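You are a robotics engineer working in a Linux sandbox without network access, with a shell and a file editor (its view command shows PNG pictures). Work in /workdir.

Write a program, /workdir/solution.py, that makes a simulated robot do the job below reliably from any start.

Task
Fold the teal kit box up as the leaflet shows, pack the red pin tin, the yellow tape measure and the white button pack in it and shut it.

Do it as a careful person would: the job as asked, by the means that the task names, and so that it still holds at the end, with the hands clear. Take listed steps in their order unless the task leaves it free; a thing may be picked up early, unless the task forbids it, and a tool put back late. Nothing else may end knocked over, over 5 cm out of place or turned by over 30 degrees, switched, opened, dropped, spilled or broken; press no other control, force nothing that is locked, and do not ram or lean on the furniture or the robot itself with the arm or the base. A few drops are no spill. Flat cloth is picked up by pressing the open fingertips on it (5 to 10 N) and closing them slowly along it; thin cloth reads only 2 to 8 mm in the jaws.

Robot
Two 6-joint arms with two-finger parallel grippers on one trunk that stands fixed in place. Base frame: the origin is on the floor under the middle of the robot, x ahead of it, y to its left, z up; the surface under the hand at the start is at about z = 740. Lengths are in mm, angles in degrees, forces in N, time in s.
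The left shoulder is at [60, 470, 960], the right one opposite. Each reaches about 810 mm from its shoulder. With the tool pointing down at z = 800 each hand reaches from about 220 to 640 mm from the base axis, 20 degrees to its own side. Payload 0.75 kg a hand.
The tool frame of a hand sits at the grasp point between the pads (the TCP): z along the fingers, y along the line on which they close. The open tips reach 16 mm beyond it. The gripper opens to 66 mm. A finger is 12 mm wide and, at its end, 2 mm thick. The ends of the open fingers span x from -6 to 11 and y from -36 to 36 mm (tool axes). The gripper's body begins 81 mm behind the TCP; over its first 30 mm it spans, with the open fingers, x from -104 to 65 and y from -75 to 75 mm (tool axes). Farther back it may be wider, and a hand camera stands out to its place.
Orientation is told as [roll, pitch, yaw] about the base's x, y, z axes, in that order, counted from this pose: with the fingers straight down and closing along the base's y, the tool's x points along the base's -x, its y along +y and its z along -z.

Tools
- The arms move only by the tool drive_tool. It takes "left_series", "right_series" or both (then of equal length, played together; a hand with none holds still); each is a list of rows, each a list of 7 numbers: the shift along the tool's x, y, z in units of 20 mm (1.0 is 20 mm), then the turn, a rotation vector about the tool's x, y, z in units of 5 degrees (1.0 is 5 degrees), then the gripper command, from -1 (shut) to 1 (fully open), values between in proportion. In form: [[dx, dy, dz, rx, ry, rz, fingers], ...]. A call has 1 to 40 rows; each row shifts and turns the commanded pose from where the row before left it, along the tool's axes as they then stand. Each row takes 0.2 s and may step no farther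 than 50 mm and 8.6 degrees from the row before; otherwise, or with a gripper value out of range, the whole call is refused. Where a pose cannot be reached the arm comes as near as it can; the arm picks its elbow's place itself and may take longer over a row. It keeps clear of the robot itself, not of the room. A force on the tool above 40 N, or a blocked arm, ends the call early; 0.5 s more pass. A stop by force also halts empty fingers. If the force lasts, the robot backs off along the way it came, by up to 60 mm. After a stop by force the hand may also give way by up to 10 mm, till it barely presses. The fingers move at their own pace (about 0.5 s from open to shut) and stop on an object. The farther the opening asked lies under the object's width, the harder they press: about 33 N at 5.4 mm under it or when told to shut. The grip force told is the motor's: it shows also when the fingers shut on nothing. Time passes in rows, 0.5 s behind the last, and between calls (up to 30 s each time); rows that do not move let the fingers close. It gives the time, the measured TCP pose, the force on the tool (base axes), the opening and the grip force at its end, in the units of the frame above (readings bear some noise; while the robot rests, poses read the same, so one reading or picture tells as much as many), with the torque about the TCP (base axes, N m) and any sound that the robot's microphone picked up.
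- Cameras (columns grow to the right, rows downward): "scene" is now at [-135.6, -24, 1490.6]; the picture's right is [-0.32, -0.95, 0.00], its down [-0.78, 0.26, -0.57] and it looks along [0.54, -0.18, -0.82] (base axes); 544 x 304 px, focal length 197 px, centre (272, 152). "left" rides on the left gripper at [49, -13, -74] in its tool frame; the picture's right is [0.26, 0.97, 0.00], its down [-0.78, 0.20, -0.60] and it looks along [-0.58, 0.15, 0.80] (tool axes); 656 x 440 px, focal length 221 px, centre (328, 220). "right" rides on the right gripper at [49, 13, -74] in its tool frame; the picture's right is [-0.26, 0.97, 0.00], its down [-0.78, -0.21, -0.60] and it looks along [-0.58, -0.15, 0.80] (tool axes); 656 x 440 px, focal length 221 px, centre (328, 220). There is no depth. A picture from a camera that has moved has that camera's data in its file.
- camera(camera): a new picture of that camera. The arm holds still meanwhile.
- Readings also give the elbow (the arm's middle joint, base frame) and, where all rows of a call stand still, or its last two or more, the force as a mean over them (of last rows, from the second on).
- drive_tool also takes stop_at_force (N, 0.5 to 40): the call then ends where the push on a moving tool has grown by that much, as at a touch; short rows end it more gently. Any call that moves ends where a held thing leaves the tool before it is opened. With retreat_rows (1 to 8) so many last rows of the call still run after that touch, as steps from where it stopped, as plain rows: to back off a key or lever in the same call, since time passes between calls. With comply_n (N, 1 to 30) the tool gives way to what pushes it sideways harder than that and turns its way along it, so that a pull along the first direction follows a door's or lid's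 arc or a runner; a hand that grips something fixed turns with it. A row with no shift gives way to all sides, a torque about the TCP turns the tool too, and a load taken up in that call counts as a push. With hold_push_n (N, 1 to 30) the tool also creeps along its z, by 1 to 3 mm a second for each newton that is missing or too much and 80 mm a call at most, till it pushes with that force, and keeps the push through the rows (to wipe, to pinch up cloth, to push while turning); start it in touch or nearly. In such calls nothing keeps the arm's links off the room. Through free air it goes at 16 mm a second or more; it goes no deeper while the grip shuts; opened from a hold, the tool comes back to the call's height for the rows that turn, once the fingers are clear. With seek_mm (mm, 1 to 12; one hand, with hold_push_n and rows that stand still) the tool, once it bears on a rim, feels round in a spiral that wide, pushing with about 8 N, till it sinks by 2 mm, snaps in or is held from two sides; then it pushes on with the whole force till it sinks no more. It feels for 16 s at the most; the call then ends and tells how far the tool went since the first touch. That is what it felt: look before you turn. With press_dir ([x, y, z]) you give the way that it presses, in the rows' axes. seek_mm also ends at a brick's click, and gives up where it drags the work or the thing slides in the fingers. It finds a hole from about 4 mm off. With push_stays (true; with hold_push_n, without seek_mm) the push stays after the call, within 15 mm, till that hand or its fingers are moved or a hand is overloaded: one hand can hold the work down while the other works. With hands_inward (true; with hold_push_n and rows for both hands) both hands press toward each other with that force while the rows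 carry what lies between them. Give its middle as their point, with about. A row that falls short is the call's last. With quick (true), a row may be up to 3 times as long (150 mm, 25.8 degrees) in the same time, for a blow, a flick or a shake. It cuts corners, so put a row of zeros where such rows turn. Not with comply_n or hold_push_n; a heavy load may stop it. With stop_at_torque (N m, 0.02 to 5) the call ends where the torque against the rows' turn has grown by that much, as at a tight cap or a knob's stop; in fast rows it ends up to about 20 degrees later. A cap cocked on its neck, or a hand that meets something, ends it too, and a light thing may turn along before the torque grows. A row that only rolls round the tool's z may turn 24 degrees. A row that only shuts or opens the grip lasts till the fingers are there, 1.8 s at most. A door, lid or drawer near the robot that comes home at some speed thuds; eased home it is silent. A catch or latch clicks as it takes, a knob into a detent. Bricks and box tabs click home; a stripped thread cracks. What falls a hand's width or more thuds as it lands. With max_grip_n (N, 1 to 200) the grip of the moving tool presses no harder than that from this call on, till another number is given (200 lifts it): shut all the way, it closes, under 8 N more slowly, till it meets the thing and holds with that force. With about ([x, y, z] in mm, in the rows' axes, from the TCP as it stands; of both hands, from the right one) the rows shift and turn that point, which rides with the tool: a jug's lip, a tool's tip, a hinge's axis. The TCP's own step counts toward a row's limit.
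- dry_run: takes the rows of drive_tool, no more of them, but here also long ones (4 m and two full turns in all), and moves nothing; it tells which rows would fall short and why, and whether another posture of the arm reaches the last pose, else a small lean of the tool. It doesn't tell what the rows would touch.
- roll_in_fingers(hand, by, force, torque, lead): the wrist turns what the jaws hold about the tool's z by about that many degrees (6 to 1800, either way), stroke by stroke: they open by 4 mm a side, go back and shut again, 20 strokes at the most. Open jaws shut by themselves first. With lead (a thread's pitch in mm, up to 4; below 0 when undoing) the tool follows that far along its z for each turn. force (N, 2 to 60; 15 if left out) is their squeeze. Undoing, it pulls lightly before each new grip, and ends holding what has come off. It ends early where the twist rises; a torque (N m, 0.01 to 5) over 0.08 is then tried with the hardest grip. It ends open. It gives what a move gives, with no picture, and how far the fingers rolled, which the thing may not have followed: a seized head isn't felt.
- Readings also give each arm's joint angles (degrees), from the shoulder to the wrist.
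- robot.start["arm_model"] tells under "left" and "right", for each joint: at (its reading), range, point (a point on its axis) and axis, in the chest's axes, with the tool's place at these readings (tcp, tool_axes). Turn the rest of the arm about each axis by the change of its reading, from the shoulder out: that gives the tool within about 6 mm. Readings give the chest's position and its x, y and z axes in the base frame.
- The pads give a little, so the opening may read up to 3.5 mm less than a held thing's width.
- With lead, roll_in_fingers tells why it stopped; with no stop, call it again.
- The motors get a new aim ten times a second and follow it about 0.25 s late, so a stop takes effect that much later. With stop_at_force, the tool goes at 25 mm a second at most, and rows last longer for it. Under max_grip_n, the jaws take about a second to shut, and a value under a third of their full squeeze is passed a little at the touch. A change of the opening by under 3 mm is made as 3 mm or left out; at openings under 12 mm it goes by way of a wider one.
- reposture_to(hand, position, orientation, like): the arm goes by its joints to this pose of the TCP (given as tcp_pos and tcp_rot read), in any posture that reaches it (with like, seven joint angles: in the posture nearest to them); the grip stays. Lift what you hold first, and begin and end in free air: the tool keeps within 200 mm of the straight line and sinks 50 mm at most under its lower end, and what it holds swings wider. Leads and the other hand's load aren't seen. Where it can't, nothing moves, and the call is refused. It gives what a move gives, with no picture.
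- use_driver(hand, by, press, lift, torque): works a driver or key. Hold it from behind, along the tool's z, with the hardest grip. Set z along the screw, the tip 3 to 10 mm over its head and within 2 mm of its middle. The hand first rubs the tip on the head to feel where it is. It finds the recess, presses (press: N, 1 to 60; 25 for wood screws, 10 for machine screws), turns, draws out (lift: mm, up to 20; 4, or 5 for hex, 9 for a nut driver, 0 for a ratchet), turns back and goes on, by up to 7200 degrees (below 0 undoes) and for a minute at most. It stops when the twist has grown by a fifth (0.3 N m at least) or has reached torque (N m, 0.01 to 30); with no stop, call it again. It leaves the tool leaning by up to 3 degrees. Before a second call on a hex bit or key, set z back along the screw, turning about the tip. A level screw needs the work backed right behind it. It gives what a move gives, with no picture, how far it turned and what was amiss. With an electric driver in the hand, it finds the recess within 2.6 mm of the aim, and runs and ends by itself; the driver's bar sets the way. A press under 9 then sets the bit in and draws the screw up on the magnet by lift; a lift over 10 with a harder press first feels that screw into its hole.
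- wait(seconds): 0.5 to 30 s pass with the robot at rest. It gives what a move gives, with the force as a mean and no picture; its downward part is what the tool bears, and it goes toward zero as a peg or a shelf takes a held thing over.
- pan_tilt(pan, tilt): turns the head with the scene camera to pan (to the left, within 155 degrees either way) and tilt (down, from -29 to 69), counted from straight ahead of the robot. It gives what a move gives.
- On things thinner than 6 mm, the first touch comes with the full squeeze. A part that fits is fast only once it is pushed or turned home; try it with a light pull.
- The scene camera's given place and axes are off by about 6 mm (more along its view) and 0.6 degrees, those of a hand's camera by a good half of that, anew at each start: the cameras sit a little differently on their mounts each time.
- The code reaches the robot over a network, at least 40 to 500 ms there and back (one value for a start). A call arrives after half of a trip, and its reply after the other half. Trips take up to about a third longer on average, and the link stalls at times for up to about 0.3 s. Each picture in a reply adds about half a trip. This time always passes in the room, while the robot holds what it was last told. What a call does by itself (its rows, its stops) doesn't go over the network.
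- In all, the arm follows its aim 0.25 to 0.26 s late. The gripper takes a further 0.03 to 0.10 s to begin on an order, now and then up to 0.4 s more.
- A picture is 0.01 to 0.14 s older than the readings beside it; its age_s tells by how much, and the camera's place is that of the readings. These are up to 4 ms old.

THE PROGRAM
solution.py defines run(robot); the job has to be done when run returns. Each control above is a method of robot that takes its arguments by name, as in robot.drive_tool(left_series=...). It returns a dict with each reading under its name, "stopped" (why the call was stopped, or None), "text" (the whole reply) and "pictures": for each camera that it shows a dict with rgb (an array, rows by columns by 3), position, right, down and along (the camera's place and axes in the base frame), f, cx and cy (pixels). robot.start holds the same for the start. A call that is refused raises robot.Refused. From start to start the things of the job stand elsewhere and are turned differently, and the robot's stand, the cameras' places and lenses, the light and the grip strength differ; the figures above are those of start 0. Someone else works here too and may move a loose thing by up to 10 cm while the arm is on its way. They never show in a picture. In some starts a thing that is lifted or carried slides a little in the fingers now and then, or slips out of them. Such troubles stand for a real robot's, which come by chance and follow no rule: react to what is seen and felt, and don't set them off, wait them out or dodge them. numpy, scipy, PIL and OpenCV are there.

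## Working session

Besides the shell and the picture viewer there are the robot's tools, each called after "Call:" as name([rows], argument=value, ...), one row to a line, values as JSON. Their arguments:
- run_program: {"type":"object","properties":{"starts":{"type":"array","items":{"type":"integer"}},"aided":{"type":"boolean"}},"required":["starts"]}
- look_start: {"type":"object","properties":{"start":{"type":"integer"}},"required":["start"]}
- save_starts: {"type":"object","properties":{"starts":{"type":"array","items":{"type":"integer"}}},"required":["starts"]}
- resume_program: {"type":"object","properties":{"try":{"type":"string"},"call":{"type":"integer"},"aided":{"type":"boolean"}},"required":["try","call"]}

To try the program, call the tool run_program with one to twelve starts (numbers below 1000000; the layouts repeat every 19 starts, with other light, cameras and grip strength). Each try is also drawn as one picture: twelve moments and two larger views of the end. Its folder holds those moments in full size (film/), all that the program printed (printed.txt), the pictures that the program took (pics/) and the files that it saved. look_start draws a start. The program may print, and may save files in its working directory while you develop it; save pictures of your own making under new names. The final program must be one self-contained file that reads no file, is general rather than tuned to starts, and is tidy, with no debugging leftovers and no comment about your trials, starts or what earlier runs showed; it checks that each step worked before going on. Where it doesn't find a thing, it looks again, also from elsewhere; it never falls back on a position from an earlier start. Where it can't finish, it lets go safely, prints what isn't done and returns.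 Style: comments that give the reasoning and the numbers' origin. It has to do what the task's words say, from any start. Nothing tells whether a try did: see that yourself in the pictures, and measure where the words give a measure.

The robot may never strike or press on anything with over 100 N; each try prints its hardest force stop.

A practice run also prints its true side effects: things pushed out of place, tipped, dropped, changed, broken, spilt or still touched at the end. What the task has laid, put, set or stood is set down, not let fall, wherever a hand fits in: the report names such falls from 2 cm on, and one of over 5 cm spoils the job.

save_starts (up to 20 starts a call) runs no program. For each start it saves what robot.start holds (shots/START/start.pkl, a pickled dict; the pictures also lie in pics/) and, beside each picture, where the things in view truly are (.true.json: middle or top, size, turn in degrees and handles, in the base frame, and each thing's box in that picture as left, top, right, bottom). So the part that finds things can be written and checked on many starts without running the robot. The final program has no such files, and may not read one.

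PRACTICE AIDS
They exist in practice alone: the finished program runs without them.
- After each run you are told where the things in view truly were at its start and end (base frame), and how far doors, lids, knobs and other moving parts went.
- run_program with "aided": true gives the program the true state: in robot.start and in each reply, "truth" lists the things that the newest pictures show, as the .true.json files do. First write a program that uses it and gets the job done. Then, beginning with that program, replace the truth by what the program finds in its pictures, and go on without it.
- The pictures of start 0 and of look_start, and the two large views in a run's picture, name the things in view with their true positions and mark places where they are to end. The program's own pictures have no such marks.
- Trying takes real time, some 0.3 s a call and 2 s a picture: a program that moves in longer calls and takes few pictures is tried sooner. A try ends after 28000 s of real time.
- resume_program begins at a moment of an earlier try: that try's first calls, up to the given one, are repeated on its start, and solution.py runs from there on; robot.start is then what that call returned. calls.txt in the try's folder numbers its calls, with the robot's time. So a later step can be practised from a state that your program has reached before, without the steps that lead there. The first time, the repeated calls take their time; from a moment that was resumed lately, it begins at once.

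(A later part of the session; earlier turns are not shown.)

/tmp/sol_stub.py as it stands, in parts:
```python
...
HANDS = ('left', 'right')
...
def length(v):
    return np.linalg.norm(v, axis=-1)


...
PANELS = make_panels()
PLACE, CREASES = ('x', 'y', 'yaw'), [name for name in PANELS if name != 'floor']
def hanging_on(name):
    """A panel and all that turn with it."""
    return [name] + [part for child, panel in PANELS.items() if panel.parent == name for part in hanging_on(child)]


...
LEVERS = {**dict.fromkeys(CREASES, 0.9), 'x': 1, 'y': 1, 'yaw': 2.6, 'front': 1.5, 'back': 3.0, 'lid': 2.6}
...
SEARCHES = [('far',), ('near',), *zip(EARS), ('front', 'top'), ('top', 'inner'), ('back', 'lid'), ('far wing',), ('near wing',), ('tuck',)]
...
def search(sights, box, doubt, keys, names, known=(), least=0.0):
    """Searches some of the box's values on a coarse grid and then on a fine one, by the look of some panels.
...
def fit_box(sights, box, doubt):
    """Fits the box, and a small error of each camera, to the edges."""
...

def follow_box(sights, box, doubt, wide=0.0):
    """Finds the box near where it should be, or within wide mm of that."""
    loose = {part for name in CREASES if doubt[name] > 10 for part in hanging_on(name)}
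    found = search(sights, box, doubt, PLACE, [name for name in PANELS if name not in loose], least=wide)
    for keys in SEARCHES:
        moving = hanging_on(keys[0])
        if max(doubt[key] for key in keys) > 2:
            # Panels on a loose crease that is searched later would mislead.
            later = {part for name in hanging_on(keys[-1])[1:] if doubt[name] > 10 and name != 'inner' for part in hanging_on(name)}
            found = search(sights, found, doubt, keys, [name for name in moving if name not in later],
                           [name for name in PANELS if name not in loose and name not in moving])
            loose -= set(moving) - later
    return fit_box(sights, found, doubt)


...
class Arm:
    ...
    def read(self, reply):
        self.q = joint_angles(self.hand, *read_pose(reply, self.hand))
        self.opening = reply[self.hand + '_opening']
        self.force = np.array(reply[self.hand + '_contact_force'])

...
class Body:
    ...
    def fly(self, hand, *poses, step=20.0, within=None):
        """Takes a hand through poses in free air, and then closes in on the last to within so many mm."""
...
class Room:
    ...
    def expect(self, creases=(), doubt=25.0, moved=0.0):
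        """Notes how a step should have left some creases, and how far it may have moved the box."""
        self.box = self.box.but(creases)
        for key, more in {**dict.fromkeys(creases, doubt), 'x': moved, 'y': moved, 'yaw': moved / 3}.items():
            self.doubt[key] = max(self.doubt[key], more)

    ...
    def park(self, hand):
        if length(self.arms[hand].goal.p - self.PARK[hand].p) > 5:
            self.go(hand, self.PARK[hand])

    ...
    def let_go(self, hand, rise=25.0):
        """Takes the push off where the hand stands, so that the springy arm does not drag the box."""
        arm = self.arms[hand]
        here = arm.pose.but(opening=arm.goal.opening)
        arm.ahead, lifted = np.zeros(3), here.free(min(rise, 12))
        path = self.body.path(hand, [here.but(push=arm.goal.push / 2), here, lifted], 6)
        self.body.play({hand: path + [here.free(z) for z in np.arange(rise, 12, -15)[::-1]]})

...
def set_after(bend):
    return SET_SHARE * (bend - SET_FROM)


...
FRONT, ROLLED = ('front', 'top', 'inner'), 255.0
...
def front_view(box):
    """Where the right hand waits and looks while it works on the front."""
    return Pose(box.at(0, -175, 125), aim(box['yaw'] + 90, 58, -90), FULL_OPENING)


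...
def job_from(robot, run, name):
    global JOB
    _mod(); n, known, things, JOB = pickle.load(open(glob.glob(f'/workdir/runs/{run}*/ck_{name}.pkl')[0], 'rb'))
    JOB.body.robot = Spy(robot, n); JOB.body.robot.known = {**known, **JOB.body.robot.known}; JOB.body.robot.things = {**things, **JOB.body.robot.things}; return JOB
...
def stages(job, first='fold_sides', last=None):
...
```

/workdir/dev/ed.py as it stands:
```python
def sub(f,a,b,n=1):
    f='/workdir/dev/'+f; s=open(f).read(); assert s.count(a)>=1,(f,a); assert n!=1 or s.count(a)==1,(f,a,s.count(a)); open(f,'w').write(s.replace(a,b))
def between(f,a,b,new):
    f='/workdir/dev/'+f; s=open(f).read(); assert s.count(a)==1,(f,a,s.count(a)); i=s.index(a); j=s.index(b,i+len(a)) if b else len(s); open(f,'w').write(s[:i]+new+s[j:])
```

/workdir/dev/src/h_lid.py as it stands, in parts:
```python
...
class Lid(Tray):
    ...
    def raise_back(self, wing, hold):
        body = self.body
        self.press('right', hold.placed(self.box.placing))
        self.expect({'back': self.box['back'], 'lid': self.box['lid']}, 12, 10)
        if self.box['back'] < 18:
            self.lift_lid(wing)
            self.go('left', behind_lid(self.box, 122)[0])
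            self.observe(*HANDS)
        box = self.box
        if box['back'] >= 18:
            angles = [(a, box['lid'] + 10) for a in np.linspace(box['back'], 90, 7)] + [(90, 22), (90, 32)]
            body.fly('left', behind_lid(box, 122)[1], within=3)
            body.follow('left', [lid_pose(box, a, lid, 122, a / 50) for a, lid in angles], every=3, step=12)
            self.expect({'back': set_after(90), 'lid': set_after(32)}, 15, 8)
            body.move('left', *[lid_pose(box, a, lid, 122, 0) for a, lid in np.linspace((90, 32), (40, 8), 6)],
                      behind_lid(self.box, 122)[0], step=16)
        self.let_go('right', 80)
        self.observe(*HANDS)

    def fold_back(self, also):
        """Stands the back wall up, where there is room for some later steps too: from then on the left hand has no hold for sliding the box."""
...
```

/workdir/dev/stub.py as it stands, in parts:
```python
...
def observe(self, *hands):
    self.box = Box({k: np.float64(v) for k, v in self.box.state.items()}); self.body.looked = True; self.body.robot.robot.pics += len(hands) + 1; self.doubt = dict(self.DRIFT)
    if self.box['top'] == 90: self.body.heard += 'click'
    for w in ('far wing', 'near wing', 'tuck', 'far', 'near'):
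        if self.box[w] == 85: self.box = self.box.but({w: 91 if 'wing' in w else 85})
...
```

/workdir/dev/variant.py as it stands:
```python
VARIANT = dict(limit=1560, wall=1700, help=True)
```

```bash
cd /workdir/dev; cat stub.py all.sh; cat src/f_stroke.py
```

```text
# kinematic dry run of the whole job: python3 stub.py STARTS...
import os, sys, pickle, json, glob, time
os.makedirs('/tmp/off', exist_ok=True); os.chdir('/tmp/off')
exec(open('/tmp/sol_stub.py').read())
TP = np.load('/workdir/dev/trueposes.npy')
class Kin:
    Refused = Exception
    def __init__(s, n):
        s.start = pickle.load(open(f'/workdir/shots/{n}/start.pkl', 'rb')); s.pose = {h: read_pose(s.start, h) for h in HANDS}; s.open = {h: 66 for h in HANDS}; s.t = 0; s.pics = 0
        s.start['truth'] = [t for f in glob.glob(f'/workdir/shots/{n}/pics/*.true.json') for t in json.load(open(f))['things']]
    def reply(s):
        r = dict(stopped=None, text='t: 0', t=s.t)
        for h, (p, R) in s.pose.items():
            r.update({h + '_tcp_pos': p, h + '_tcp_rot': Rotation.from_matrix(R @ FINGERS_DOWN).as_euler('xyz', degrees=True), h + '_opening': s.open[h], h + '_contact_force': np.zeros(3), h + '_gripper_force': 5})
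        return r
    def drive_tool(s, **kw):
        for h in HANDS:
            for row in kw.get(h + '_series', []):
                p, R = s.pose[h]; s.pose[h] = (p + R @ np.array(row[:3]) * 20, R @ turn_by(np.array(row[3:6]) * 5)); s.open[h] = (row[6] + 1) * 33
                assert length(np.array(row[:3])) <= 2.5 and length(np.array(row[3:6])) <= 1.72
        s.t += 0.2 * len(kw.get('left_series', kw.get('right_series'))) + 0.7
        return s.reply()
    def camera(s, camera): s.pics += 1; return {**s.reply(), 'pictures': s.start['pictures']}
def give(self, q, pose): return _give(self, q, pose) * (np.ndim(q) > 1)
_give = Arm.give; Arm.give = give
def observe(self, *hands):
    self.box = Box({k: np.float64(v) for k, v in self.box.state.items()}); self.body.looked = True; self.body.robot.robot.pics += len(hands) + 1; self.doubt = dict(self.DRIFT)
    if self.box['top'] == 90: self.body.heard += 'click'
    for w in ('far wing', 'near wing', 'tuck', 'far', 'near'):
        if self.box[w] == 85: self.box = self.box.but({w: 91 if 'wing' in w else 85})
Room.observe = observe
def spot(self, name, sights, *a):
    t = self.body.robot.things[name]; self.things.setdefault(name, Thing(name, (*t['centre'][:2], 749), t['yaw'])); return True
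Packer.spot = spot; Packer.holds = lambda s, n: True; Packer.slid = lambda *a: 0 * Z; Board.find = classmethod(lambda c, s: None)
Room.sight = lambda s, n: None
_pinch = Tray.pinch_front; Tray.pinch_front = lambda s, a: _pinch(s, a) or True
_slide = Placer.slide
def slide(self, placing): self.slides.append((0, np.round(placing).astype(int).tolist())); _slide(self, placing)
Placer.slide = slide
for n in map(int, sys.argv[1:]):
    LOG = open(f'log{n}.txt', 'w'); t0 = time.time()
    robot = Kin(n); JOB = job = Job(Body(Spy(robot))); job.slides = []
    for a in job.arms.values(): a.lag[:] = 0; a.learn = lambda b: None
    job.box = Box(dict(zip(('x', 'y', 'yaw'), TP[n][:3]))); job.frame = (job.box.placing,) * 2
    T = job.body.robot.things
    T.setdefault('box leaflet', dict(centre=(632, 147, 0) if n == 16 else (max(TP[n][0] + 247, 570), 140, 0), yaw=-90))
    if 'notions board' not in T: T['notions board'] = dict(centre=(vec(*T['red pin tin']['centre']) + T['white button pack']['centre']) / 2, yaw=T['red pin tin']['yaw'] - 3)
    t = T['box leaflet']; job.leaflet = Leaflet(vec(*t['centre']) - rot(Z, t['yaw'] + 90) @ X * 96, t['yaw'] + 90)
    t = T.get('notions board'); job.board = Board(t['centre'], t['yaw'])
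    for k in SIZES:
        if k not in T: T[k] = dict(centre=2 * vec(*t['centre']) - next(T[o]['centre'] for o in SIZES if o in T and o[0] != 'y') if k[0] != 'y' else t['centre'], yaw=t['yaw'], tilt=0, foot_top_z=[749, 769])
    for h in HANDS[::-1]: job.body.fly(h, job.PARK[h])
    save = lambda *a: None
    try: stages(job)
    except Exception as e: print('ERR', repr(e))
    print(n, 'foot', round(job.leaflet.foot[0]), 'calls', job.body.robot.n, 't', round(robot.t), 'pics', robot.pics, 'cpu', round(time.time() - t0), np.round(TP[n][:3]), [s[1] for s in job.slides])
cd /workdir/dev; (python3 stub.py 0 1 2 3 4 5 6 7 8 16 > /tmp/a.txt 2>&1 &  python3 stub.py 9 10 11 12 13 14 15 17 18 > /tmp/b.txt 2>&1; wait); cat /tmp/a.txt /tmp/b.txt | grep -v '^x=\|^done' | cut -c1-250 | sed 's/, /,/g'


# ---------------------------------------------------------------------------------------------
# Folding a flap with one hand. One fingertip pins the card just inside the crease, the other takes
# the flap's edge, and the hand leans over about the first; so the blank is not pushed about.
# ---------------------------------------------------------------------------------------------
# A crease that was bent to an angle springs back to SET_SHARE of what lay beyond SET_FROM degrees.
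SET_SHARE, SET_FROM = 0.6, 14.0
# A crease's spring (N mm for each degree and each mm of its length).
CREASE_STIFFNESS = 0.047
# At a greater lean the rail of the fingers would come down on the card.
MOST_LEAN = 50.0
# Under this angle a flap's rim sticks to the finger that presses on it (friction 0.7); above, it slides.
STICKING = 33.0
# A fingertip sinks into what it presses on by 1 mm for 17 N. With the outer tip so much lower than the inner
# one (mm), it bears two thirds of the load, and so reaches down to the very bottom of a flat flap's rim.
DIP = 3.5
# For each flap: where along its crease it may be taken, the heading of a hand that closes across it, and its span.
GRIPS = {'far': ((0, 55, -55), -90, 51), 'near': ((0, 55, -55), -90, 51),
         'far wing': ((-205, -240), -90, 43), 'near wing': ((205, 240), -90, 43), 'tuck': ((0, 40, -40), 0, 44)}


def set_after(bend):
    return SET_SHARE * (bend - SET_FROM)


def crease_moment(name, now, bend):
    """What it takes (N mm) to bend a crease that rests at one angle to another."""
    panel = PANELS[name]
    return CREASE_STIFFNESS * np.ptp(panel.outline @ panel.axis[:2]) * max(bend - max(now, set_after(bend)), 0)


class Stroke:
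    """One stroke on a flap, at a place along its crease."""

    def __init__(self, box, name, along):
        panel, (_, heading, self.span) = PANELS[name], GRIPS[name]
        self.name, self.set = name, max(box[name], 0.0)
        self.outward, self.axis = box.R @ panel.outward, box.R @ panel.axis
        self.crease = box.at(*(panel.crease + along * panel.axis)[:2], CARD)
        self.upright = aim(box['yaw'] + heading, 90)
        if self.set < STICKING:
            # The open jaws have to span the inner tip's inset and the flap, with some mm to spare.
            self.inset = min(62 - self.span * cos(self.set), 15)
            self.opening = self.inset + self.span * cos(self.set) + 3.5
        else:
            # The outer tip has to come down beyond the flap's edge, which is less sure when it is raised.
            beyond = self.span * cos(self.set) + 4 + 4 * sin(self.set)
            self.inset = min(FULL_OPENING - beyond, 42)
            self.opening = min(self.inset + beyond + 1, FULL_OPENING)
        # A new crease takes 4 N at the rim, and a fingertip holds on a rim with 0.3 of the squeeze.
        self.squeeze = np.interp(self.set, [2, 10], [16, 8])
        self.lean = np.interp(self.inset, [26, 42], [MOST_LEAN, 42])
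        self.hover = self.pose(-3, self.opening, 0).but(opening=FULL_OPENING).free(80)

    def pose(self, lean, opening, press, bend=0.0, drag=0.0, outer=0.0):
        """The inner tip is on the card, and the hand drags away from the flap with so many N. The outer tip
        bears a share of the press."""
        turn = rot(self.axis, lean)
        half = turn @ self.outward * opening / 2
        # As the flap leans over, the outer tip's push passes ever nearer to the inner tip.
        moment = crease_moment(self.name, self.set, bend) * np.clip(1 + self.inset * cos(bend) / 40, 0, 1)
        return Pose(self.crease - self.inset * self.outward + half, turn @ self.upright, opening,
                    -press * Z - drag * self.outward, np.cross(half, press * Z) * (1 - 2 * outer) + self.axis * moment)

    def pinned_at(self, pose):
        """Takes the crease to lie by the inner tip of a pose; the blank moves with that tip."""
        self.crease = self.crease + (pose.finger(-self.outward) + self.inset * self.outward - self.crease) * [1, 1, 0]

    def opening_for(self, lean, bend):
        """The opening at which the outer finger holds the flap at an angle, by its face or else by its tip."""
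        crease = vec(self.inset * cos(lean) - CARD / 2 * sin(lean), -self.inset * sin(lean) - CARD / 2 * cos(lean))
        along = vec(cos(bend - lean), sin(bend - lean))
        root = crease + CARD / 2 * vec(along[1], -along[0])
        edge = root + self.span * along
        tip = root + along * min(self.span, -root[1] / max(along[1], 0.01))
        return max(edge[0] - 0.1 * edge[1], tip[0])

    def holding(self, lean, bend, press, drag=0.0, under=0.0, outer=0.0):
        """The jaws hold the flap at an angle, and are asked for so many mm less than that takes."""
        opening = self.opening_for(lean, bend)
        return self.pose(lean, opening, press, bend, drag, outer).but(opening=opening - under)

    def carried(self, lean):
        """The flap's angle at a lean, while its edge sticks to the finger where it was caught."""
        sine = (self.span * sin(self.set) + self.inset * sin(lean)) / self.span
        return max(self.set, lean + min(np.degrees(np.arcsin(min(sine, 1))), 60))


def strokes_on(name):
    """The step of folding a flap: the strokes that it takes from here on, at any place along the crease."""
    def step(box):
        points = raised(box, [part for part, panel in PANELS.items() if name in (part, panel.parent)])
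        for hand in HANDS if name in ('far', 'near') else ('left',):
            for along in GRIPS[name][0]:
                now, last = Stroke(box, name, along), Stroke(box.but({name: max(box[name], 70)}), name, along)
                poses = [now.hover, now.pose(-3, now.opening, 20, outer=0.5),
                         *(now.holding(lean, now.carried(lean), 16) for lean in (17, 34, now.lean)), last.holding(last.lean, 140, 14)]
                yield Way((hand, along), {hand: poses}, clearance(poses, points))
    return step


class Folder(Placer):
    def set_astride(self, hand, stroke):
        """Sets the fingertips down on both sides of a flat flap. Gives the lean and the press, or None if it is stopped."""
        body, arm = self.body, self.arms[hand]
        lean, press = -np.degrees(DIP / stroke.opening), 13
        for again in (False, True, True):
            if not body.move(hand, stroke.pose(lean, stroke.opening, press, outer=0.6), step=4):
                return None
            # The force that is read includes the joints' friction, and must stay well under the robot's stop at 40 N.
            press = np.clip(press + 28 - length(arm.force), 12, 22)
            lack = DIP - (arm.pose.finger(-stroke.outward) - arm.pose.finger(stroke.outward))[2]
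            if again and abs(lack) < 0.4:
                break
            lean -= np.clip(1.3 * lack, -1.2, 1.2)
        return lean, press

    def catch_rim(self, hand, stroke):
        """The inner tip pulls the rim against the outer finger. Gives the press that it then has, or None if that fails."""
        body, arm = self.body, self.arms[hand]
        if stroke.set > 8:
            press = 13
            body.move(hand, stroke.pose(0, stroke.opening, press), step=4)
            catch = [stroke.holding(0, stroke.set, press, 2, under) for under in (-2, 0, 2, 5, 8, 11, 11, 11)]
        else:
            astride = self.set_astride(hand, stroke)
            if astride is None:
                return None
            lean, press = astride
            catch = [stroke.holding(lean + more, stroke.set, press, 3, under, outer) for more, under, outer in
                     ((0.6, 0, 0.3), (0.6, 3, 0.3), (0, 3, 0.6), (0, 6, 0.6), (0, 13, 0.6), (0.7, 13, 0.4), (1.5, 13, 0.15), (2.2, 13, 0), (3, 13, 0))]
        if not body.play({hand: catch}, max_grip_n=stroke.squeeze) or body.reply[hand + '_gripper_force'] < 2:
            return None
        stroke.inset = np.clip(stroke.inset + arm.opening + 1 - stroke.opening_for(0, stroke.set), 3, 22)
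        stroke.pinned_at(arm.pose)
        return press

    def lean_over(self, hand, stroke, press):
        """The jaws squeeze the rim so hard that friction lifts it as the hand leans; hardest and slowest till a new crease
        has given, at about 20 degrees. Gives the lean that is reached and whether the rim came along."""
        stages = [(stroke.squeeze, np.arange(2, 28, 2.5)), (7, (30, 35, 40, 45, 50))]
        for squeeze, leans in stages if stroke.set < 8 else [(stroke.squeeze, (2, 6, 11, 16, 21, 26, 32, 38, 44, 50))]:
            path = [stroke.holding(a, stroke.carried(a), press - max(a - 25, 0) / 5, 3, 8) for a in leans]
            if not self.body.play({hand: path}, max_grip_n=squeeze) or self.body.reply[hand + '_gripper_force'] < 1.5:
                return leans[-1], False
        return leans[-1], True

    @guarded
    def lift(self, name, hand, along):
        """Raises a flap from the table. Each lean leaves it higher, so the next catches its rim further up on the finger."""
        body, arm, stroke = self.body, self.arms[hand], Stroke(self.box, name, along)
        start, crease = stroke.pose(-3, stroke.opening, 0), stroke.crease
        self.expect({name: self.box[name]}, moved=12)
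        body.fly(hand, start.free(10 + stroke.span * sin(stroke.set)), within=1.8)
        body.move(hand, start, step=4)
        press = self.catch_rim(hand, stroke)
        if press:
            lean, caught = self.lean_over(hand, stroke, press)
            # A leaning fingertip bites into the card. So it stays where it is till the hand is upright again.
            stroke.pinned_at(arm.pose)
            body.move(hand, stroke.pose(lean * 0.6, arm.opening + 3 * caught, 6), stroke.pose(0, arm.opening + 9 * caught, 3), step=20)
            self.box = self.box.placed(self.box.placing + stroke.crease - crease)
            if caught:
                self.expect({name: set_after(stroke.carried(lean))})
        here = arm.pose.but(opening=arm.goal.opening)
        body.move(hand, here, here.free(8), here.but(opening=FULL_OPENING).free(16), step=6)
        body.fly(hand, stroke.hover.shifted(stroke.crease - crease))
        self.observe(hand)

    @guarded
    def stroke(self, name, hand, along, bend, squeeze):
        """Takes a flap that stands steeply enough to slide on the finger, and bends it far over."""
        body, arm, stroke = self.body, self.arms[hand], Stroke(self.box, name, along)
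        lean, reached, start = stroke.lean, stroke.carried(stroke.lean), stroke.pose(-2, stroke.opening, 0)
        body.fly(hand, start.free(stroke.span * sin(stroke.set) + 12), within=1.5)
        body.fly(hand, start.free(10), step=10, within=2.5)
        # A side's ears meet the walls' panels at 140 degrees, and are bent back a little.
        self.expect({ear: self.box[ear] - 6 for ear in EARS if PANELS[ear].parent == name}, 15)
        self.expect({name: max(stroke.set, min(set_after(bend), 85))}, moved=12)
        body.move(hand, start, stroke.pose(0, stroke.opening, 16), step=4)
        path = [stroke.holding(a, stroke.carried(a), 16 - a / 25) for a in np.linspace(0, lean, 11)]
        if body.move(hand, *path, step=16, max_grip_n=18):
            folding = [stroke.holding(lean, a, 14) for a in np.arange(bend, min(reached, bend - 1), -6)[::-1]]
            body.play({hand: body.path(hand, folding, 10) + folding[-1:] * 3}, max_grip_n=squeeze)
        # A leaning fingertip that is driven into the card sticks in it. So the press comes off before the jaws open.
        wide = np.minimum(stroke.opening_for(lean, reached) + vec(0, 6, 14), FULL_OPENING)
        for _ in range(3):
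            if body.release(hand, stroke.pose(lean, arm.opening, 2).but(opening=arm.goal.opening), stroke.pose(lean, wide[0], 2), step=5):
                break
        body.move(hand, stroke.pose(lean - 22, wide[1], 5), stroke.pose(lean - 32, wide[2], 0), stroke.pose(8, stroke.opening, 0).free(8), step=12)
        body.fly(hand, stroke.hover)
        self.observe(hand)

    def lift_flap(self, name, later):
        for _ in range(14):
            if self.box[name] >= STICKING:
                return
            self.lift(name, *self.get_ready(strokes_on(name), later))
        if self.box[name] < STICKING:
            raise Failed(f'the {name} flap does not come off the table')

    def fold(self, name, strokes, enough, bend, squeeze, later):
        """Strokes a flap till some strokes have left it at a sufficient angle; a second one adds about 5 degrees."""
        for _ in range(strokes + 3):
            self.lift_flap(name, later)
            self.stroke(name, *self.get_ready(strokes_on(name), later), bend, squeeze)
            strokes -= self.box[name] >= enough
            if not strokes:
                break
        if self.box[name] < enough - 5:
            raise Failed(f'the {name} flap does not stay folded')
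```

```bash
cd /workdir/dev; cp -r src old/src_ctx15a; python3 - <<'E'
exec(open('/workdir/dev/ed.py').read())
sub('h_lid.py', """self.expect({'back': self.box['back'], 'lid': self.box['lid']}, 12, 10)""", """self.expect({'back': self.box['back'], 'lid': self.box['lid']}, 8, 4)""")
sub('h_lid.py', """self.expect({'back': set_after(90), 'lid': set_after(32)}, 15, 8)""", """self.expect({'back': 41, 'lid': 9}, 9, 4)""")
sub('h_lid.py', """        self.let_go('right', 80)
        self.observe(*HANDS)
""", """        self.let_go('right', 80)
        body.fly('right', front_view(box))
        self.observe(*HANDS)
""")
between('b_watch.py', "def follow_box(", None, '''def fit_creases(sights, box, doubt, loose):
    """Searches the creases one after another, from the floor outward, and then fits them all."""
    for keys in SEARCHES:
        moving = hanging_on(keys[0])
        if max(doubt[key] for key in keys) > 2:
            # Panels on a loose crease that is searched later would mislead.
            later = {part for name in hanging_on(keys[-1])[1:] if doubt[name] > 10 and name != 'inner' for part in hanging_on(name)}
            box = search(sights, box, doubt, keys, [name for name in moving if name not in later],
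                         [name for name in PANELS if name not in loose and name not in moving])
            loose = loose - (set(moving) - later)
    return fit_box(sights, box, doubt)


def follow_box(sights, box, doubt, wide=0.0):
    """Finds the box near where it should be, or within wide mm of that."""
    loose = {part for name in CREASES if doubt[name] > 10 for part in hanging_on(name)}
    found = search(sights, box, doubt, PLACE, [name for name in PANELS if name not in loose], least=wide)
    # Upright walls show little of their colour and can mislead the search, so the box may as well have stayed where it was.
    starts = [found, box] if length((found.placing - box.placing) * [1, 1, LEVERS['yaw']]) > 7 and not wide else [found]
    return max((fit_creases(sights, start, doubt, loose) for start in starts), key=lambda fit: fit.count)
''')
E
cat > r_res.py <<'E'
def run(robot):
    job = job_from(robot, '052_start31', 'fold_flaps')
    for a in job.arms.values(): a.offset = np.zeros(3)
    job.doubt, job.sure, job.things = dict(job.DRIFT), True, {}
    job.locked = ('far', 'near', *FRONT, 'far front ear', 'near front ear')
    job.stand_back = lambda: job.fold_back([shut_step])
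    job.pack_all = lambda: job.park('left')
    global save
    save = lambda *a: None
    stages(job, 'stand_back')
E
echo "VARIANT = dict(limit=1620, wall=1700, help=True)" > variant.py
sed -i "s|    except Exception as e: print('ERR', repr(e))|    except Exception as e: print('ERR', repr(e))\n    _mod(); job.body.robot = None; pickle.dump((job.box.state, job.leaflet, job.board), open(f'end{n}.pkl', 'wb'))|; s|    print(n, 'foot', round(job.leaflet.foot\[0\]), 'calls', job.body.robot.n,|    print(n, 'foot', round(job.leaflet.foot[0]),|" stub.py
./build.sh spy.py truth.py variant.py r_res.py; grep -n "CHECKPOINT" /workdir/runs/052*/log.txt | cut -c1-200
cp ../solution.py /tmp/sol_stub.py; sed -i 's/limit=1620, wall=1700/limit=9620, wall=91700/' /tmp/sol_stub.py
(nohup python3 stub.py 10 13 18 > /tmp/c.txt 2>&1 &)
```

```text
/workdir/runs/052_start31/log.txt:173:CHECKPOINT fold_sides call 157 t 343.7 x=420 y=61 yaw=7 Nf=-21.3 N=81.4 Nb=-21.3 F=82.1 Ff=-6.8 Fb=-7
/workdir/runs/052_start31/log.txt:256:CHECKPOINT fold_ears call 243 t 495.4 x=423 y=61 yaw=7 Nf=84.3 N=77.5 Nb=76.3 F=76.5 Ff=81.4 Fb=75.6
/workdir/runs/052_start31/log.txt:333:CHECKPOINT lock_front call 320 t 643.0 x=422 y=61 yaw=7 in=88.3 Nf=89.6 N=89.3 to=90.9 fr=89.4 Nb=76 F=89.3 Ff=89.6 Fb=75.4
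/workdir/runs/052_start31/log.txt:565:CHECKPOINT fold_flaps call 519 t 1080.6 x=425 y=-28 yaw=-5 in=88.4 Nf=89.6 N=89.3 to=90.8 fr=89.4 Nb=75.6 F=89.3 Nw=89.9 Ff=89.6 Fb=74.9 Fw=89.9 tu=61.9
/workdir/runs/052_start31/log.txt:748:CHECKPOINT pack_all call 654 t 1319.2 x=429 y=-18 yaw=-5 in=102.4 Nf=89.9 N=88.4 to=76.6 fr=89.6 Nb=76.4 ba=7.8 F=88.4 Nw=88.3 Ff=89.9 li=16.7 Fb=75.7 Fw=89.9 tu=
/workdir/runs/052_start32/log.txt:158:CHECKPOINT fold_sides call 146 t 326.5 x=418 y=167 yaw=8 N=84.1 Nf=-11.6 Nb=-11.6 F=80.7 Ff=-3.9 Fb=-3.9
/workdir/runs/052_start32/log.txt:281:CHECKPOINT fold_ears call 274 t 531.0 x=366 y=120 yaw=-1 N=78.9 Nf=86.9 Nb=75.5 F=75.5 Ff=83.9 Fb=74
/workdir/runs/052_start32/log.txt:638:CHECKPOINT fold_flaps call 559 t 1183.6 x=405 y=152 yaw=-1 N=78.9 fr=10.4 Nf=83.6 Nb=74.9 to=57.4 in=1.2 F=81.5 Ff=83.2 Fb=73.5 Nw=91.2 Fw=91.2 tu=61.1
/workdir/runs/052_start32/log.txt:690:CHECKPOINT stand_back call 606 t 1271.4 x=369 y=88 yaw=-6 N=75.7 fr=10.7 ba=39.5 Nf=80.7 Nb=75.6 to=57 in=1.2 F=74.1 Ff=83.2 Fb=74.1 li=7.1 Nw=87.9 Fw=91.2 tu=56.
/workdir/runs/052_start33/log.txt:314:CHECKPOINT fold_sides call 285 t 579.5 x=401 y=231 yaw=-5 F=82.3 N=81 Ff=-10.2 Fb=-20.2 Nb=-31.6 Nf=-30.7
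/workdir/runs/052_start33/log.txt:435:CHECKPOINT fold_ears call 412 t 779.7 x=342 y=1 yaw=7 F=77.4 N=74.3 Ff=81.3 Fb=74.5 Nb=75.7 Nf=84.3
/workdir/runs/052_start33/log.txt:534:CHECKPOINT lock_front call 511 t 949.4 x=367 y=25 yaw=-1 fr=89.4 F=89 to=85.6 N=89 Ff=89.6 in=93.6 Fb=74.3 Nb=75.4 Nf=89.6
/workdir/runs/052_start33/log.txt:748:CHECKPOINT fold_flaps call 696 t 1303.0 x=365 y=-35 yaw=-10 fr=89.4 F=89 to=85.6 N=89 Ff=89.6 in=93.6 Fb=74.1 Nb=75.2 Fw=91.6 Nw=91.3 tu=60.1 Nf=89.6
/workdir/runs/052_start33/log.txt:908:CHECKPOINT pack_all call 808 t 1498.5 x=368 y=-33 yaw=-10 fr=89.6 F=88.6 to=76.9 ba=2.3 N=88.6 Ff=89.6 in=102.1 Fb=74.7 Nb=75.9 li=18.4 Fw=91.6 Nw=88.7 tu=59.9 Nf
/workdir/runs/052_start35/log.txt:177:CHECKPOINT fold_sides call 166 t 409.6 x=417 y=122 yaw=1 Nf=-37.9 N=88.9 Ff=-8.4 Nb=-37.9 F=82.8 Fb=-8.4
/workdir/runs/052_start35/log.txt:289:CHECKPOINT fold_ears call 282 t 639.7 x=366 y=118 yaw=3 Nf=89.8 N=82.1 Ff=83.9 Nb=79 F=78 Fb=76
/workdir/runs/052_start35/log.txt:633:CHECKPOINT fold_flaps call 596 t 1382.7 x=414 y=100 yaw=-4 in=106.6 to=70.1 Nf=89.3 N=89.3 fr=89.6 Ff=84.7 Nb=78.7 F=86.6 Nw=91.9 Fw=92.5 tu=50.3 Fb=75.7
/workdir/runs/052_start35/log.txt:703:CHECKPOINT stand_back call 662 t 1530.8 x=391 y=61 yaw=-5 in=54.9 to=59 Nf=89.1 N=82.7 fr=48.2 Ff=83.3 Nb=79.1 ba=39.4 F=84.8 Nw=89.7 li=10.9 Fw=92.5 tu=48 Fb=80
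/workdir/runs/052_start36/log.txt:201:CHECKPOINT fold_sides call 191 t 438.0 x=386 y=285 yaw=-9 F=82.5 Fb=-7.2 Ff=-7.1 N=80.8 Fw=0.9 Nb=-28.5 Nf=-28.5
/workdir/runs/052_start36/log.txt:351:CHECKPOINT fold_ears call 348 t 734.2 x=358 y=102 yaw=9 F=75.5 Fb=78 Ff=85.2 N=71.8 Fw=0.9 Nb=75.7 Nf=87.5
/workdir/runs/052_start36/log.txt:757:CHECKPOINT fold_flaps call 716 t 1575.4 x=301 y=29 yaw=-18 F=83.1 Fb=77.5 Ff=81.4 fr=43.5 to=52.7 in=60.9 N=81.6 Fw=90.7 tu=61.5 Nb=75.2 Nw=90.4 Nf=81.9
/workdir/runs/052_start37/log.txt:231:CHECKPOINT fold_sides call 213 t 416.9 x=387 y=152 yaw=9 F=82 Fb=-8.1 N=87.5 Nb=-35.5 Nf=-35.5
/workdir/runs/052_start37/log.txt:695:CHECKPOINT fold_flaps call 627 t 1149.6 x=378 y=139 yaw=1 F=82.4 Ff=-5 to=15.6 in=-1.3 Fb=74.6 N=86.6 Nb=-35.4 Nw=89.8 Fw=91 tu=51.2 Nf=-31.2
/workdir/runs/052_start37/log.txt:749:CHECKPOINT stand_back call 676 t 1235.0 x=312 y=123 yaw=-7 F=73.5 Ff=-5 to=15.8 in=-1.3 Fb=75.1 ba=39.9 N=83.1 Nb=-35.4 li=4.9 Nw=89.8 Fw=91 tu=51.3 Nf=-28.4
/workdir/runs/052_start37/log.txt:840:CHECKPOINT pack_all call 750 t 1358.7 x=308 y=114 yaw=-7 F=73.5 Ff=-5 to=15.9 in=-1.2 Fb=75 ba=38.9 N=83.2 Nb=-35.4 li=4.6 Nw=89.7 Fw=91 tu=51.3 Nf=-23.9
/workdir/runs/052_start39/log.txt:188:CHECKPOINT fold_sides call 176 t 393.9 x=348 y=335 yaw=-8 z=875 tilt=69 fr=0.8 Ff=-9.5 F=83.5 Nf=-35.2 N=82.4 ba=-1.7 Fb=-9.6 li=-0.7 Nb=-35.2
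/workdir/runs/052_start40/log.txt:155:CHECKPOINT fold_sides call 143 t 353.7 x=415 y=94 yaw=10 N=81.1 Nf=-31.2 Nb=-31.2 F=85 Ff=-10.9 Fb=-10.9
/workdir/runs/052_start40/log.txt:258:CHECKPOINT fold_ears call 250 t 568.7 x=417 y=73 yaw=-8 N=74.6 Nf=87.8 Nb=77.8 F=79.5 Ff=83.8 Fb=76.5
/workdir/runs/052_start40/log.txt:549:CHECKPOINT fold_flaps call 481 t 1185.8 x=382 y=127 yaw=3 N=74.6 Nf=87 Nb=77.3 fr=38.9 to=54.3 in=0.6 Nw=91.6 F=84.2 Ff=83.5 Fw=92.2 Fb=76.1 tu=54.3
/workdir/runs/052_start40/log.txt:626:CHECKPOINT stand_back call 554 t 1352.9 x=381 y=79 yaw=6 N=74.3 Nf=85.7 Nb=76.8 fr=36.1 ba=36.7 to=51.4 Nw=90.1 F=77.3 li=8.2 Ff=83.1 Fw=90.5 Fb=76.6 tu=53.9
/workdir/runs/052_start47/log.txt:169:CHECKPOINT fold_sides call 159 t 336.0 x=383 y=230 yaw=-13 N=81.4 Nf=-26 Nb=-26 F=82 Ff=-26.7 Fb=-32.9
/workdir/runs/052_start47/log.txt:309:CHECKPOINT fold_ears call 305 t 565.2 x=359 y=121 yaw=6 N=76.8 Nf=86.5 Nb=74 F=74.7 Ff=85.5 Fb=74.7
/workdir/runs/052_start47/log.txt:395:CHECKPOINT lock_front call 390 t 717.8 x=364 y=127 yaw=6 fr=89.4 N=89 Nf=89.6 to=86.8 in=92.4 Nb=73.6 F=89 Ff=89.6 Fb=74.4
/workdir/runs/052_start47/log.txt:759:CHECKPOINT fold_flaps call 704 t 1421.9 x=373 y=107 yaw=-11 fr=89.4 N=89 Nf=89.6 to=86.8 in=92.3 Nb=73.4 F=89 Ff=89.6 Fb=74.2 Fw=90.4 tu=49 Nw=92.9
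Traceback (most recent call last):
  File "<stdin>", line 2, in <module>
  File "<string>", line 2, in sub
FileNotFoundError: [Errno 2] No such file or directory: '/workdir/dev/h_lid.py'
```

Call:
resume_program(try="052_start31", call=519, aided=true)

```text
start 31: the program ran to its end; ended at 1312 s after 129 calls; force stops 0; side effects: none; picture: runs/058_start31/film.png
truly, at the start (base frame, mm): teal kit box middle [381.0, 90.0, 741.0], turned 17.0 degrees; red pin tin middle [402.0, -267.0, 759.0], turned -68.0 degrees; teal kit box inside top [381.0, 91.0, 743.0], turned 17.0 degrees; yellow tape measure middle [487.0, -237.0, 758.0], turned -91.0 degrees; white button pack middle [572.0, -207.0, 759.0], turned -75.0 degrees; notions board middle [487.0, -237.0, 744.0], turned -71.0 degrees; teal kit box inner wall middle [427.0, -63.0, 741.0], turned to -0.0 degrees (shut 90.0, open 0.0); teal kit box left front ear middle [301.0, -42.0, 741.0], turned to -0.0 degrees (shut 90.0, open 0.0); teal kit box left side middle [271.0, 57.0, 741.0], turned to 0.0 degrees (shut 90.0, open 0.0); teal kit box wall top middle [419.0, -36.0, 741.0], turned to -0.0 degrees (shut 90.0, open 0.0); teal kit box front wall middle [410.0, -8.0, 741.0], turned to -0.0 degrees (shut 90.0, open 0.0); teal kit box left back ear middle [242.0, 154.0, 741.0], turned to 0.0 degrees (shut 90.0, open 0.0); teal kit box back wall middle [352.0, 188.0, 741.0], turned to -0.0 degrees (shut 90.0, open 0.0); teal kit box right side middle [491.0, 123.0, 741.0], turned to -0.0 degrees (shut 90.0, open 0.0); teal kit box left lid wing middle [223.0, 254.0, 741.0], turned to 0.0 degrees (shut 90.0, open 0.0); teal kit box right front ear middle [520.0, 24.0, 741.0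], turned to -0.0 degrees (shut 90.0, open 0.0)
truly, at the end (base frame, mm): red pin tin middle [399.0, -268.0, 759.0], turned -66.0 degrees; teal kit box inside top [432.0, -26.0, 743.0], turned -11.0 degrees; yellow tape measure middle [487.0, -237.0, 758.0], turned -91.0 degrees; white button pack middle [572.0, -207.0, 759.0], turned -75.0 degrees; teal kit box wall top middle [418.0, -99.0, 792.0], turned to 94.8 degrees (shut 90.0, open 0.0); teal kit box back wall middle [446.0, 49.0, 767.0], turned to 87.7 degrees (shut 90.0, open 0.0); notions board middle [487.0, -237.0, 744.0], turned -71.0 degrees; teal kit box front wall middle [417.0, -103.0, 767.0], turned to 89.5 degrees (shut 90.0, open 0.0); teal kit box inner wall middle [418.0, -96.0, 767.0], turned to 84.4 degrees (shut 90.0, open 0.0); teal kit box lid flap middle [419.0, -91.0, 765.0], turned to 84.8 degrees (shut 90.0, open 0.0); teal kit box lid middle [433.0, -20.0, 789.0], turned to 94.9 degrees (shut 90.0, open 0.0); box leaflet middle [677.0, 108.0, 873.0], turned -88.0 degrees; teal kit box right side middle [519.0, -44.0, 767.0], turned to 89.8 degrees (shut 90.0, open 0.0); teal kit box left side middle [344.0, -10.0, 767.0], turned to 89.8 degrees (shut 90.0, open 0.0)
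truly, parts that move: teal kit box inner wall turns from 90 (shut) to 0 (open) degrees: -0 at the start, -0 to 88.4 on the way, 84.4 at the end; teal kit box left front ear turns from 90 (shut) to 0 (open) degrees: -0 at the start, -0 to 89.6 on the way, 89.6 at the end; teal kit box left side turns from 90 (shut) to 0 (open) degrees: 0 at the start, 0 to 89.8 on the way, 89.8 at the end; teal kit box wall top turns from 90 (shut) to 0 (open) degrees: -0 at the start, -0 to 95.1 on the way, 94.8 at the end; teal kit box front wall turns from 90 (shut) to 0 (open) degrees: -0 at the start, -0 to 89.5 on the way, 89.5 at the end; teal kit box left back ear turns from 90 (shut) to 0 (open) degrees: 0 at the start, 0 to 170.4 on the way, 89.5 at the end; teal kit box back wall turns from 90 (shut) to 0 (open) degrees: -0 at the start, -1.1 to 90.7 on the way, 87.7 at the end; teal kit box right side turns from 90 (shut) to 0 (open) degrees: -0 at the start, -0 to 89.8 on the way, 89.8 at the end
done t 1311 wall 1062
```

```bash
cd /workdir/dev; cat ed.py; sed -n '/raise_back/,$p' /workdir/runs/058_start31/log.txt | cut -c1-230; cat /tmp/c.txt | cut -c1-300
```

```text
def sub(f,a,b,n=1):
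    f='/workdir/dev/'+f; s=open(f).read(); assert s.count(a)>=1,(f,a); assert n!=1 or s.count(a)==1,(f,a,s.count(a)); open(f,'w').write(s.replace(a,b))
def between(f,a,b,new):
    f='/workdir/dev/'+f; s=open(f).read(); assert s.count(a)==1,(f,a,s.count(a)); i=s.index(a); j=s.index(b,i+len(a)) if b else len(s); open(f,'w').write(s[:i]+new+s[j:])
>raise_back near wing
  571 go r [-3 10 13] e[-2.9  2.4  0.3] F[2 2 2] o0 g26 | 
  572 go r [-2  9 12] e[-2.4  1.4 -1. ] F[ 4  4 -2] o0 g26 | 
  573 go r [ 0  7 12] e[-0.3 -0.5 -1.2] F[ 5  7 -5] o0 g26 | 
  574 press r [1 9 4] e[1.  0.6 1.4] F[-6 -3 21] o0 g26 | x=426 z=741
  575 lift_lid l [-84 193  55] e[ 0.7 -1.7  0.4] F[1 0 3] o28 g0 | 
  576 lift_lid l [-87 192  21] e[-2.3 -2.4 -0.9] F[-1  0  2] o28 g0 | 
  577 lift_lid l [-85 194  23] e[ 0.  -0.5  0.3] F[ 1 -1 -1] o2 g14 | 
  578 lift_lid l [-79 171  78] e[ 5.3  2.6 -1.2] F[-5  2 -5] o2 g15 | x=427 y=-30 yaw=-7 ba=29.9 Nw=88.6 li=1.1
  579 lift_lid l [-78 117 114] e[ 6.4  0.4 -0.4] F[ -8  12 -10] o3 g16 | x=428 y=-29 z=742 ba=64 li=-2.3
  580 lift_lid l [-76 177 130] e[ 2.8  6.3 -0.6] F[ 0  0 -4] o30 g0 | z=741 ba=21.2 li=-0.4
  581 go l [ -6 285  75] e[-5.9 -5.8 -3.1] F[-5  1  2] o1 g0 | 
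   -> 584 lr 0.57/317  [1.3 1.1 0.3] [-0.6 -1.4  0.4] x=428 y=-29 yaw=-7 in=84.3 Nf=89.6 N=89.8 to=94.9 fr=89.5 Nb=94 ba=21.2 F=89.8 Nw=89.5 Ff=89.6 Fb=95.1 Fw=89.9 tu=61.8 ERR li 7/-0 tu 56/62 Nw 80/90 
  585 raise_back l [ -1 249  69] e[-0.8 -0.4  4.5] F[-8  6  5] o1 g0 | y=-30 yaw=-8 ba=24.7
  586 raise_back l [  0 249  67] e[ 0.3 -0.   2.5] F[-2  7  4] o1 g0 | y=-31
  587 raise_back l [  0 178 136] e[ 0.  -1.1 -0. ] F[ 1  1 -4] o1 g0 | x=430 y=-32 yaw=-9 ba=51.8 li=5.4
  588 raise_back l [  3  84 172] e[2.5 3.6 3.4] F[-6  4  0] o1 g0 | ba=83.7 li=8.5
  589 raise_back l [  8  22 158] e[8.5 5.8 4.9] F[-10  11   4] o0 g26 | x=431 y=-33 ba=90.6 li=28.1 tu=54.7
  590 raise_back l [ -1 240 133] e[-7.9 -7.8 -7.1] F[ 5 -1 -5] o0 g26 | ba=40.1 li=10.3
  591 let_go r [ 7  2 80] e[ 1.  -1.9 -3.4] F[-1  0 -3] o0 g26 | z=742
   -> 594 lr 0.58/366  [ 1.4  3.  -2.9] [ 1.4 -3.6 -1.4] x=431 y=-33 yaw=-9 in=84.3 Nf=89.6 N=89.8 to=94.8 fr=89.5 Nb=94 ba=40.1 F=89.8 Nw=89.5 Ff=89.6 li=10.3 Fb=95.1 Fw=89.9 tu=54.7 ERR ba 48/40 li 1/10 Nb 105/94 Nw 81/90 x 445/
   HELP ['x']
  595 go l [-190  536  248] e[ -1.9   6.8 -12.2] F[4 2 1] o66 g0 | 
  margin shut_step 12.0
  margin shut_step 12.0
  596 go l [-13 210  89] e[-13.1 -15.2   0.3] F[-6  0  3] o14 g0 | 
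  597 go r [  0 -55 106] e[-0.3 -0.6  0.2] F[ 5  4 -4] o0 g26 | 
   -> 600 lr 0.81/560  [-0.5 -0.3 -1.9] [-0.6 -1.4  0.1] x=431 y=-33 yaw=-9 in=84.3 Nf=89.6 N=89.8 to=94.8 fr=89.5 Nb=94 ba=40.1 F=89.8 Nw=89.5 Ff=89.6 li=10.3 Fb=95.1 Fw=89.9 tu=54.7 
  margin shut_step 12.0
  margin shut_step 12.0
>push_shut
  601 go r [ -1 -55  65] e[-1.  -0.5 -0.8] F[-4 -3  3] o0 g26 | 
  602 press r [ -1 -55  52] e[-1.3 -0.7 -3.4] F[ 1  2 14] o0 g26 | 
  603 push_shut l [ -2 162  67] e[-1.5 -4.2  2.5] F[-5  1  3] o14 g0 | 
  604 push_shut l [  0 161  67] e[ 0.3 -4.5  2.4] F[ 2 -2  2] o14 g0 | 
  605 push_shut l [  0 163  65] e[-0.4 -2.5  1.1] F[1 0 3] o14 g0 | 
  606 push_shut l [  0 165  64] e[-0.  -0.9  0.1] F[0 0 1] o14 g0 | z=741
  607 push_shut l [ -1 129  73] e[-1.1 -4.3  1.9] F[-1  1 -4] o30 g0 | z=742 ba=58.8
  608 push_shut l [ -1 103  72] e[-1.1  0.3  0.2] F[-6  4  3] o55 g0 | ba=76.5 li=13.3
  609 push_shut l [ 4 73 65] e[ 4.1  6.6 -1.8] F[-6  5  4] o61 g0 | ba=90.6 li=22.9
  610 push_shut l [ 4 67 62] e[ 4.   4.7 -3.2] F[ 3  4 -2] o61 g0 | li=34.2
  611 push_shut l [ 2 63 62] e[ 2.   2.3 -1.8] F[ 2  4 -3] o61 g0 | li=42.2
  612 push_shut l [ 0 61 62] e[ 0.4  1.9 -0.2] F[ 1  4 -2] o58 g0 | z=741 li=48.3
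  613 push_shut l [ 0 58 58] e[ 0.5  1.2 -1.1] F[-1  4 -2] o58 g0 | z=742 li=56.5
  614 let_go r [ -2 -55  57] e[-0.2  0.3 -1. ] F[ 5  3 -5] o0 g26 | x=422 y=-41 yaw=-13 li=54.3
  615 push_shut l [-4 54 59] e[-3.5 -2.7  1.4] F[-1  2  3] o58 g1 | 
  616 push_shut l [-3 54 59] e[-3.1 -2.3  1.3] F[-8  3  4] o58 g0 | 
  618 push_shut r [  0 -75 123] e[ 0.5 -1.6 -1.4] F[-4 -7  1] o0 g26 | x=423 y=-42 z=741 tu=70.3
  619 push_shut r [  1 -74 124] e[ 0.9 -0.5 -0.6] F[-2 -3  0] o0 g25 | 
  621 both l [ 0 58 57] e[ 0.4  1.8 -0.7] F[-6  3  2] o58 g0 r [  1 -70 112] e[0.6 1.3 0.8] F[3 0 4] o0 g26 | x=424 y=-37 z=742 li=58.2 tu=76.4
  622 both l [ 0 55 58] e[-0.4 -1.6 -0. ] F[-6  5  1] o58 g0 r [ -3 -69 102] e[-2.8  0.5 -4.1] F[-4 -7  4] o0 g26 | x=421 y=-34 li=60.6 tu=84.2
  623 both l [-1 51 61] e[-1.1 -5.   2.7] F[-7  6  2] o58 g0 r [ -6 -61 101] e[-5.7  4.1 -1.5] F[-4 -7  3] o0 g25 | y=-36 yaw=-12 z=741 li=57.3 tu=106.4
  624 both l [-1 51 61] e[-0.6 -5.6  3.4] F[-1  3  2] o58 g0 r [ -3 -58 102] e[-3.2  3.1  3.2] F[-4 -8  2] o0 g25 | y=-37 z=742 li=56.3 tu=113.2
  625 both l [ 0 51 60] e[-0.4 -5.   2.6] F[5 1 4] o56 g3 r [ -1 -51 102] e[-1.1  5.1  4.4] F[-3 -8  3] o0 g25 | y=-38 z=741 tu=126.6
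  626 both l [ 0 54 60] e[-0.4 -2.9  2.5] F[1 1 5] o56 g3 r [ -2 -51 101] e[-1.9  5.5  3.6] F[ 2 -1  3] o0 g26 | ba=87.5 li=59.8 tu=123.7
  627 both l [ 0 55 58] e[-0.  -0.7  1.2] F[-5  7  6] o56 g2 r [ -3 -52  91] e[-3.1  7.   2.7] F[ 1 -2  3] o0 g26 | Nb=89.8 ba=84.3 li=68.3 Fb=89.8
  628 both l [ 0 54 56] e[ 0.1 -0.7  1.1] F[-5  6  6] o56 g0 r [ -1 -53  80] e[-1.1  7.9  1. ] F[ 0 -1  1] o0 g26 | x=422 y=-37 li=71.5 tu=124.7
  629 both l [ 0 54 54] e[-0.2 -0.7  0.7] F[-6  6  6] o56 g0 r [ -1 -55  72] e[-1.1  8.2  1.1] F[0 0 3] o0 g25 | yaw=-11 ba=85.4 li=74.2
  630 both l [ 0 54 53] e[-0.3 -0.7  0.5] F[-5  5  5] o56 g1 r [ -1 -57  65] e[-1.3  8.4  0.5] F[1 1 2] o0 g26 | y=-36 li=77.1 tu=121.3
  631 both l [-1 54 52] e[-0.5  0.  -0.2] F[-8  5  6] o56 g0 r [ -1 -59  61] e[-1.2  7.1 -0.8] F[0 0 1] o0 g26 | li=78.4 tu=116.9
  633 push_shut l [ 3 69 39] e[  3.1  15.6 -11.9] F[-7  2  5] o54 g2 | x=428 y=-20 ba=87.7 li=95 tu=84.7
  634 push_shut r [ -3 -91  76] e[ 8.3 -5.9 -5.8] F[ 4  5 -4] o0 g26 | 
  635 push_shut l [ 6 69 41] e[ 6.1 15.5 -7.9] F[-8  6  6] o53 g0 | x=431 y=-21
  636 push_shut l [ 8 66 43] e[ 7.8 13.  -4.6] F[-9  7  4] o53 g0 | x=432 y=-23 ba=89.2 li=93.5 tu=86.5
  637 push_shut r [ -1 -51  91] e[-1.3  1.5  1.5] F[-5 -5  1] o0 g26 | 
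  639 push_shut r [  1 -51  55] e[1.1 1.1 1. ] F[1 1 2] o0 g26 | 
  640 push_shut r [ -1 -53  50] e[-0.9 -1.4 -3.7] F[-1  2  9] o0 g25 | z=742
  641 push_shut r [ -1 -55  51] e[-1.1 -2.8 -3.4] F[ 4  7 12] o0 g25 | y=-25 z=741
  642 let_go l [20 78 48] e[12.4 12.2  0.5] F[ 2 -2 -4] o53 g0 | z=742 ba=87.7 li=94.9 tu=84.7
  643 push_shut l [ 14 165 128] e[ 6.5 10.   0.4] F[ 8 -5 -1] o51 g0 | tilt=1
  644 let_go r [ -1 -57  57] e[-0.1 -1.7 -3.1] F[ 1  2 -4] o0 g25 | y=-27 z=741 tilt=0
  645 push_shut r [   3 -175  127] e[ 2.6 -0.1  2.2] F[ 5  3 -3] o66 g0 | 
   -> 648 lr 0.74/709  [-1.1 -0.4  1.3] [-0.1 -2.3  1.7] x=432 y=-27 yaw=-11 in=84.4 Nf=89.6 N=89.8 to=94.8 fr=89.5 Nb=89.5 ba=87.7 F=89.8 Nw=89 Ff=89.6 li=94.9 Fb=89.5 Fw=89.3 tu=84.8 ERR tu 71/85 
failed in fold_sides Failed('there is no room on the table for the next step') t 125 wall 14
10 foot 481 t 125 pics 20 cpu 14 [273. 165. -20.] [[312, 180, -5]]
failed in lock_front Failed('there is no room on the table for the next step') t 453 wall 45
13 foot 525 t 453 pics 68 cpu 32 [374. 157.   1.] [[396, 120, 5], [372, 120, 0], [366, 220, 0]]
failed in lock_front Failed('there is no room on the table for the next step') t 496 wall 80
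18 foot 485 t 496 pics 86 cpu 35 [282. 136. -15.] [[330, 140, 5], [360, 140, 15], [294, 200, -5], [354, 120, 5], [354, 220, 10]]
```

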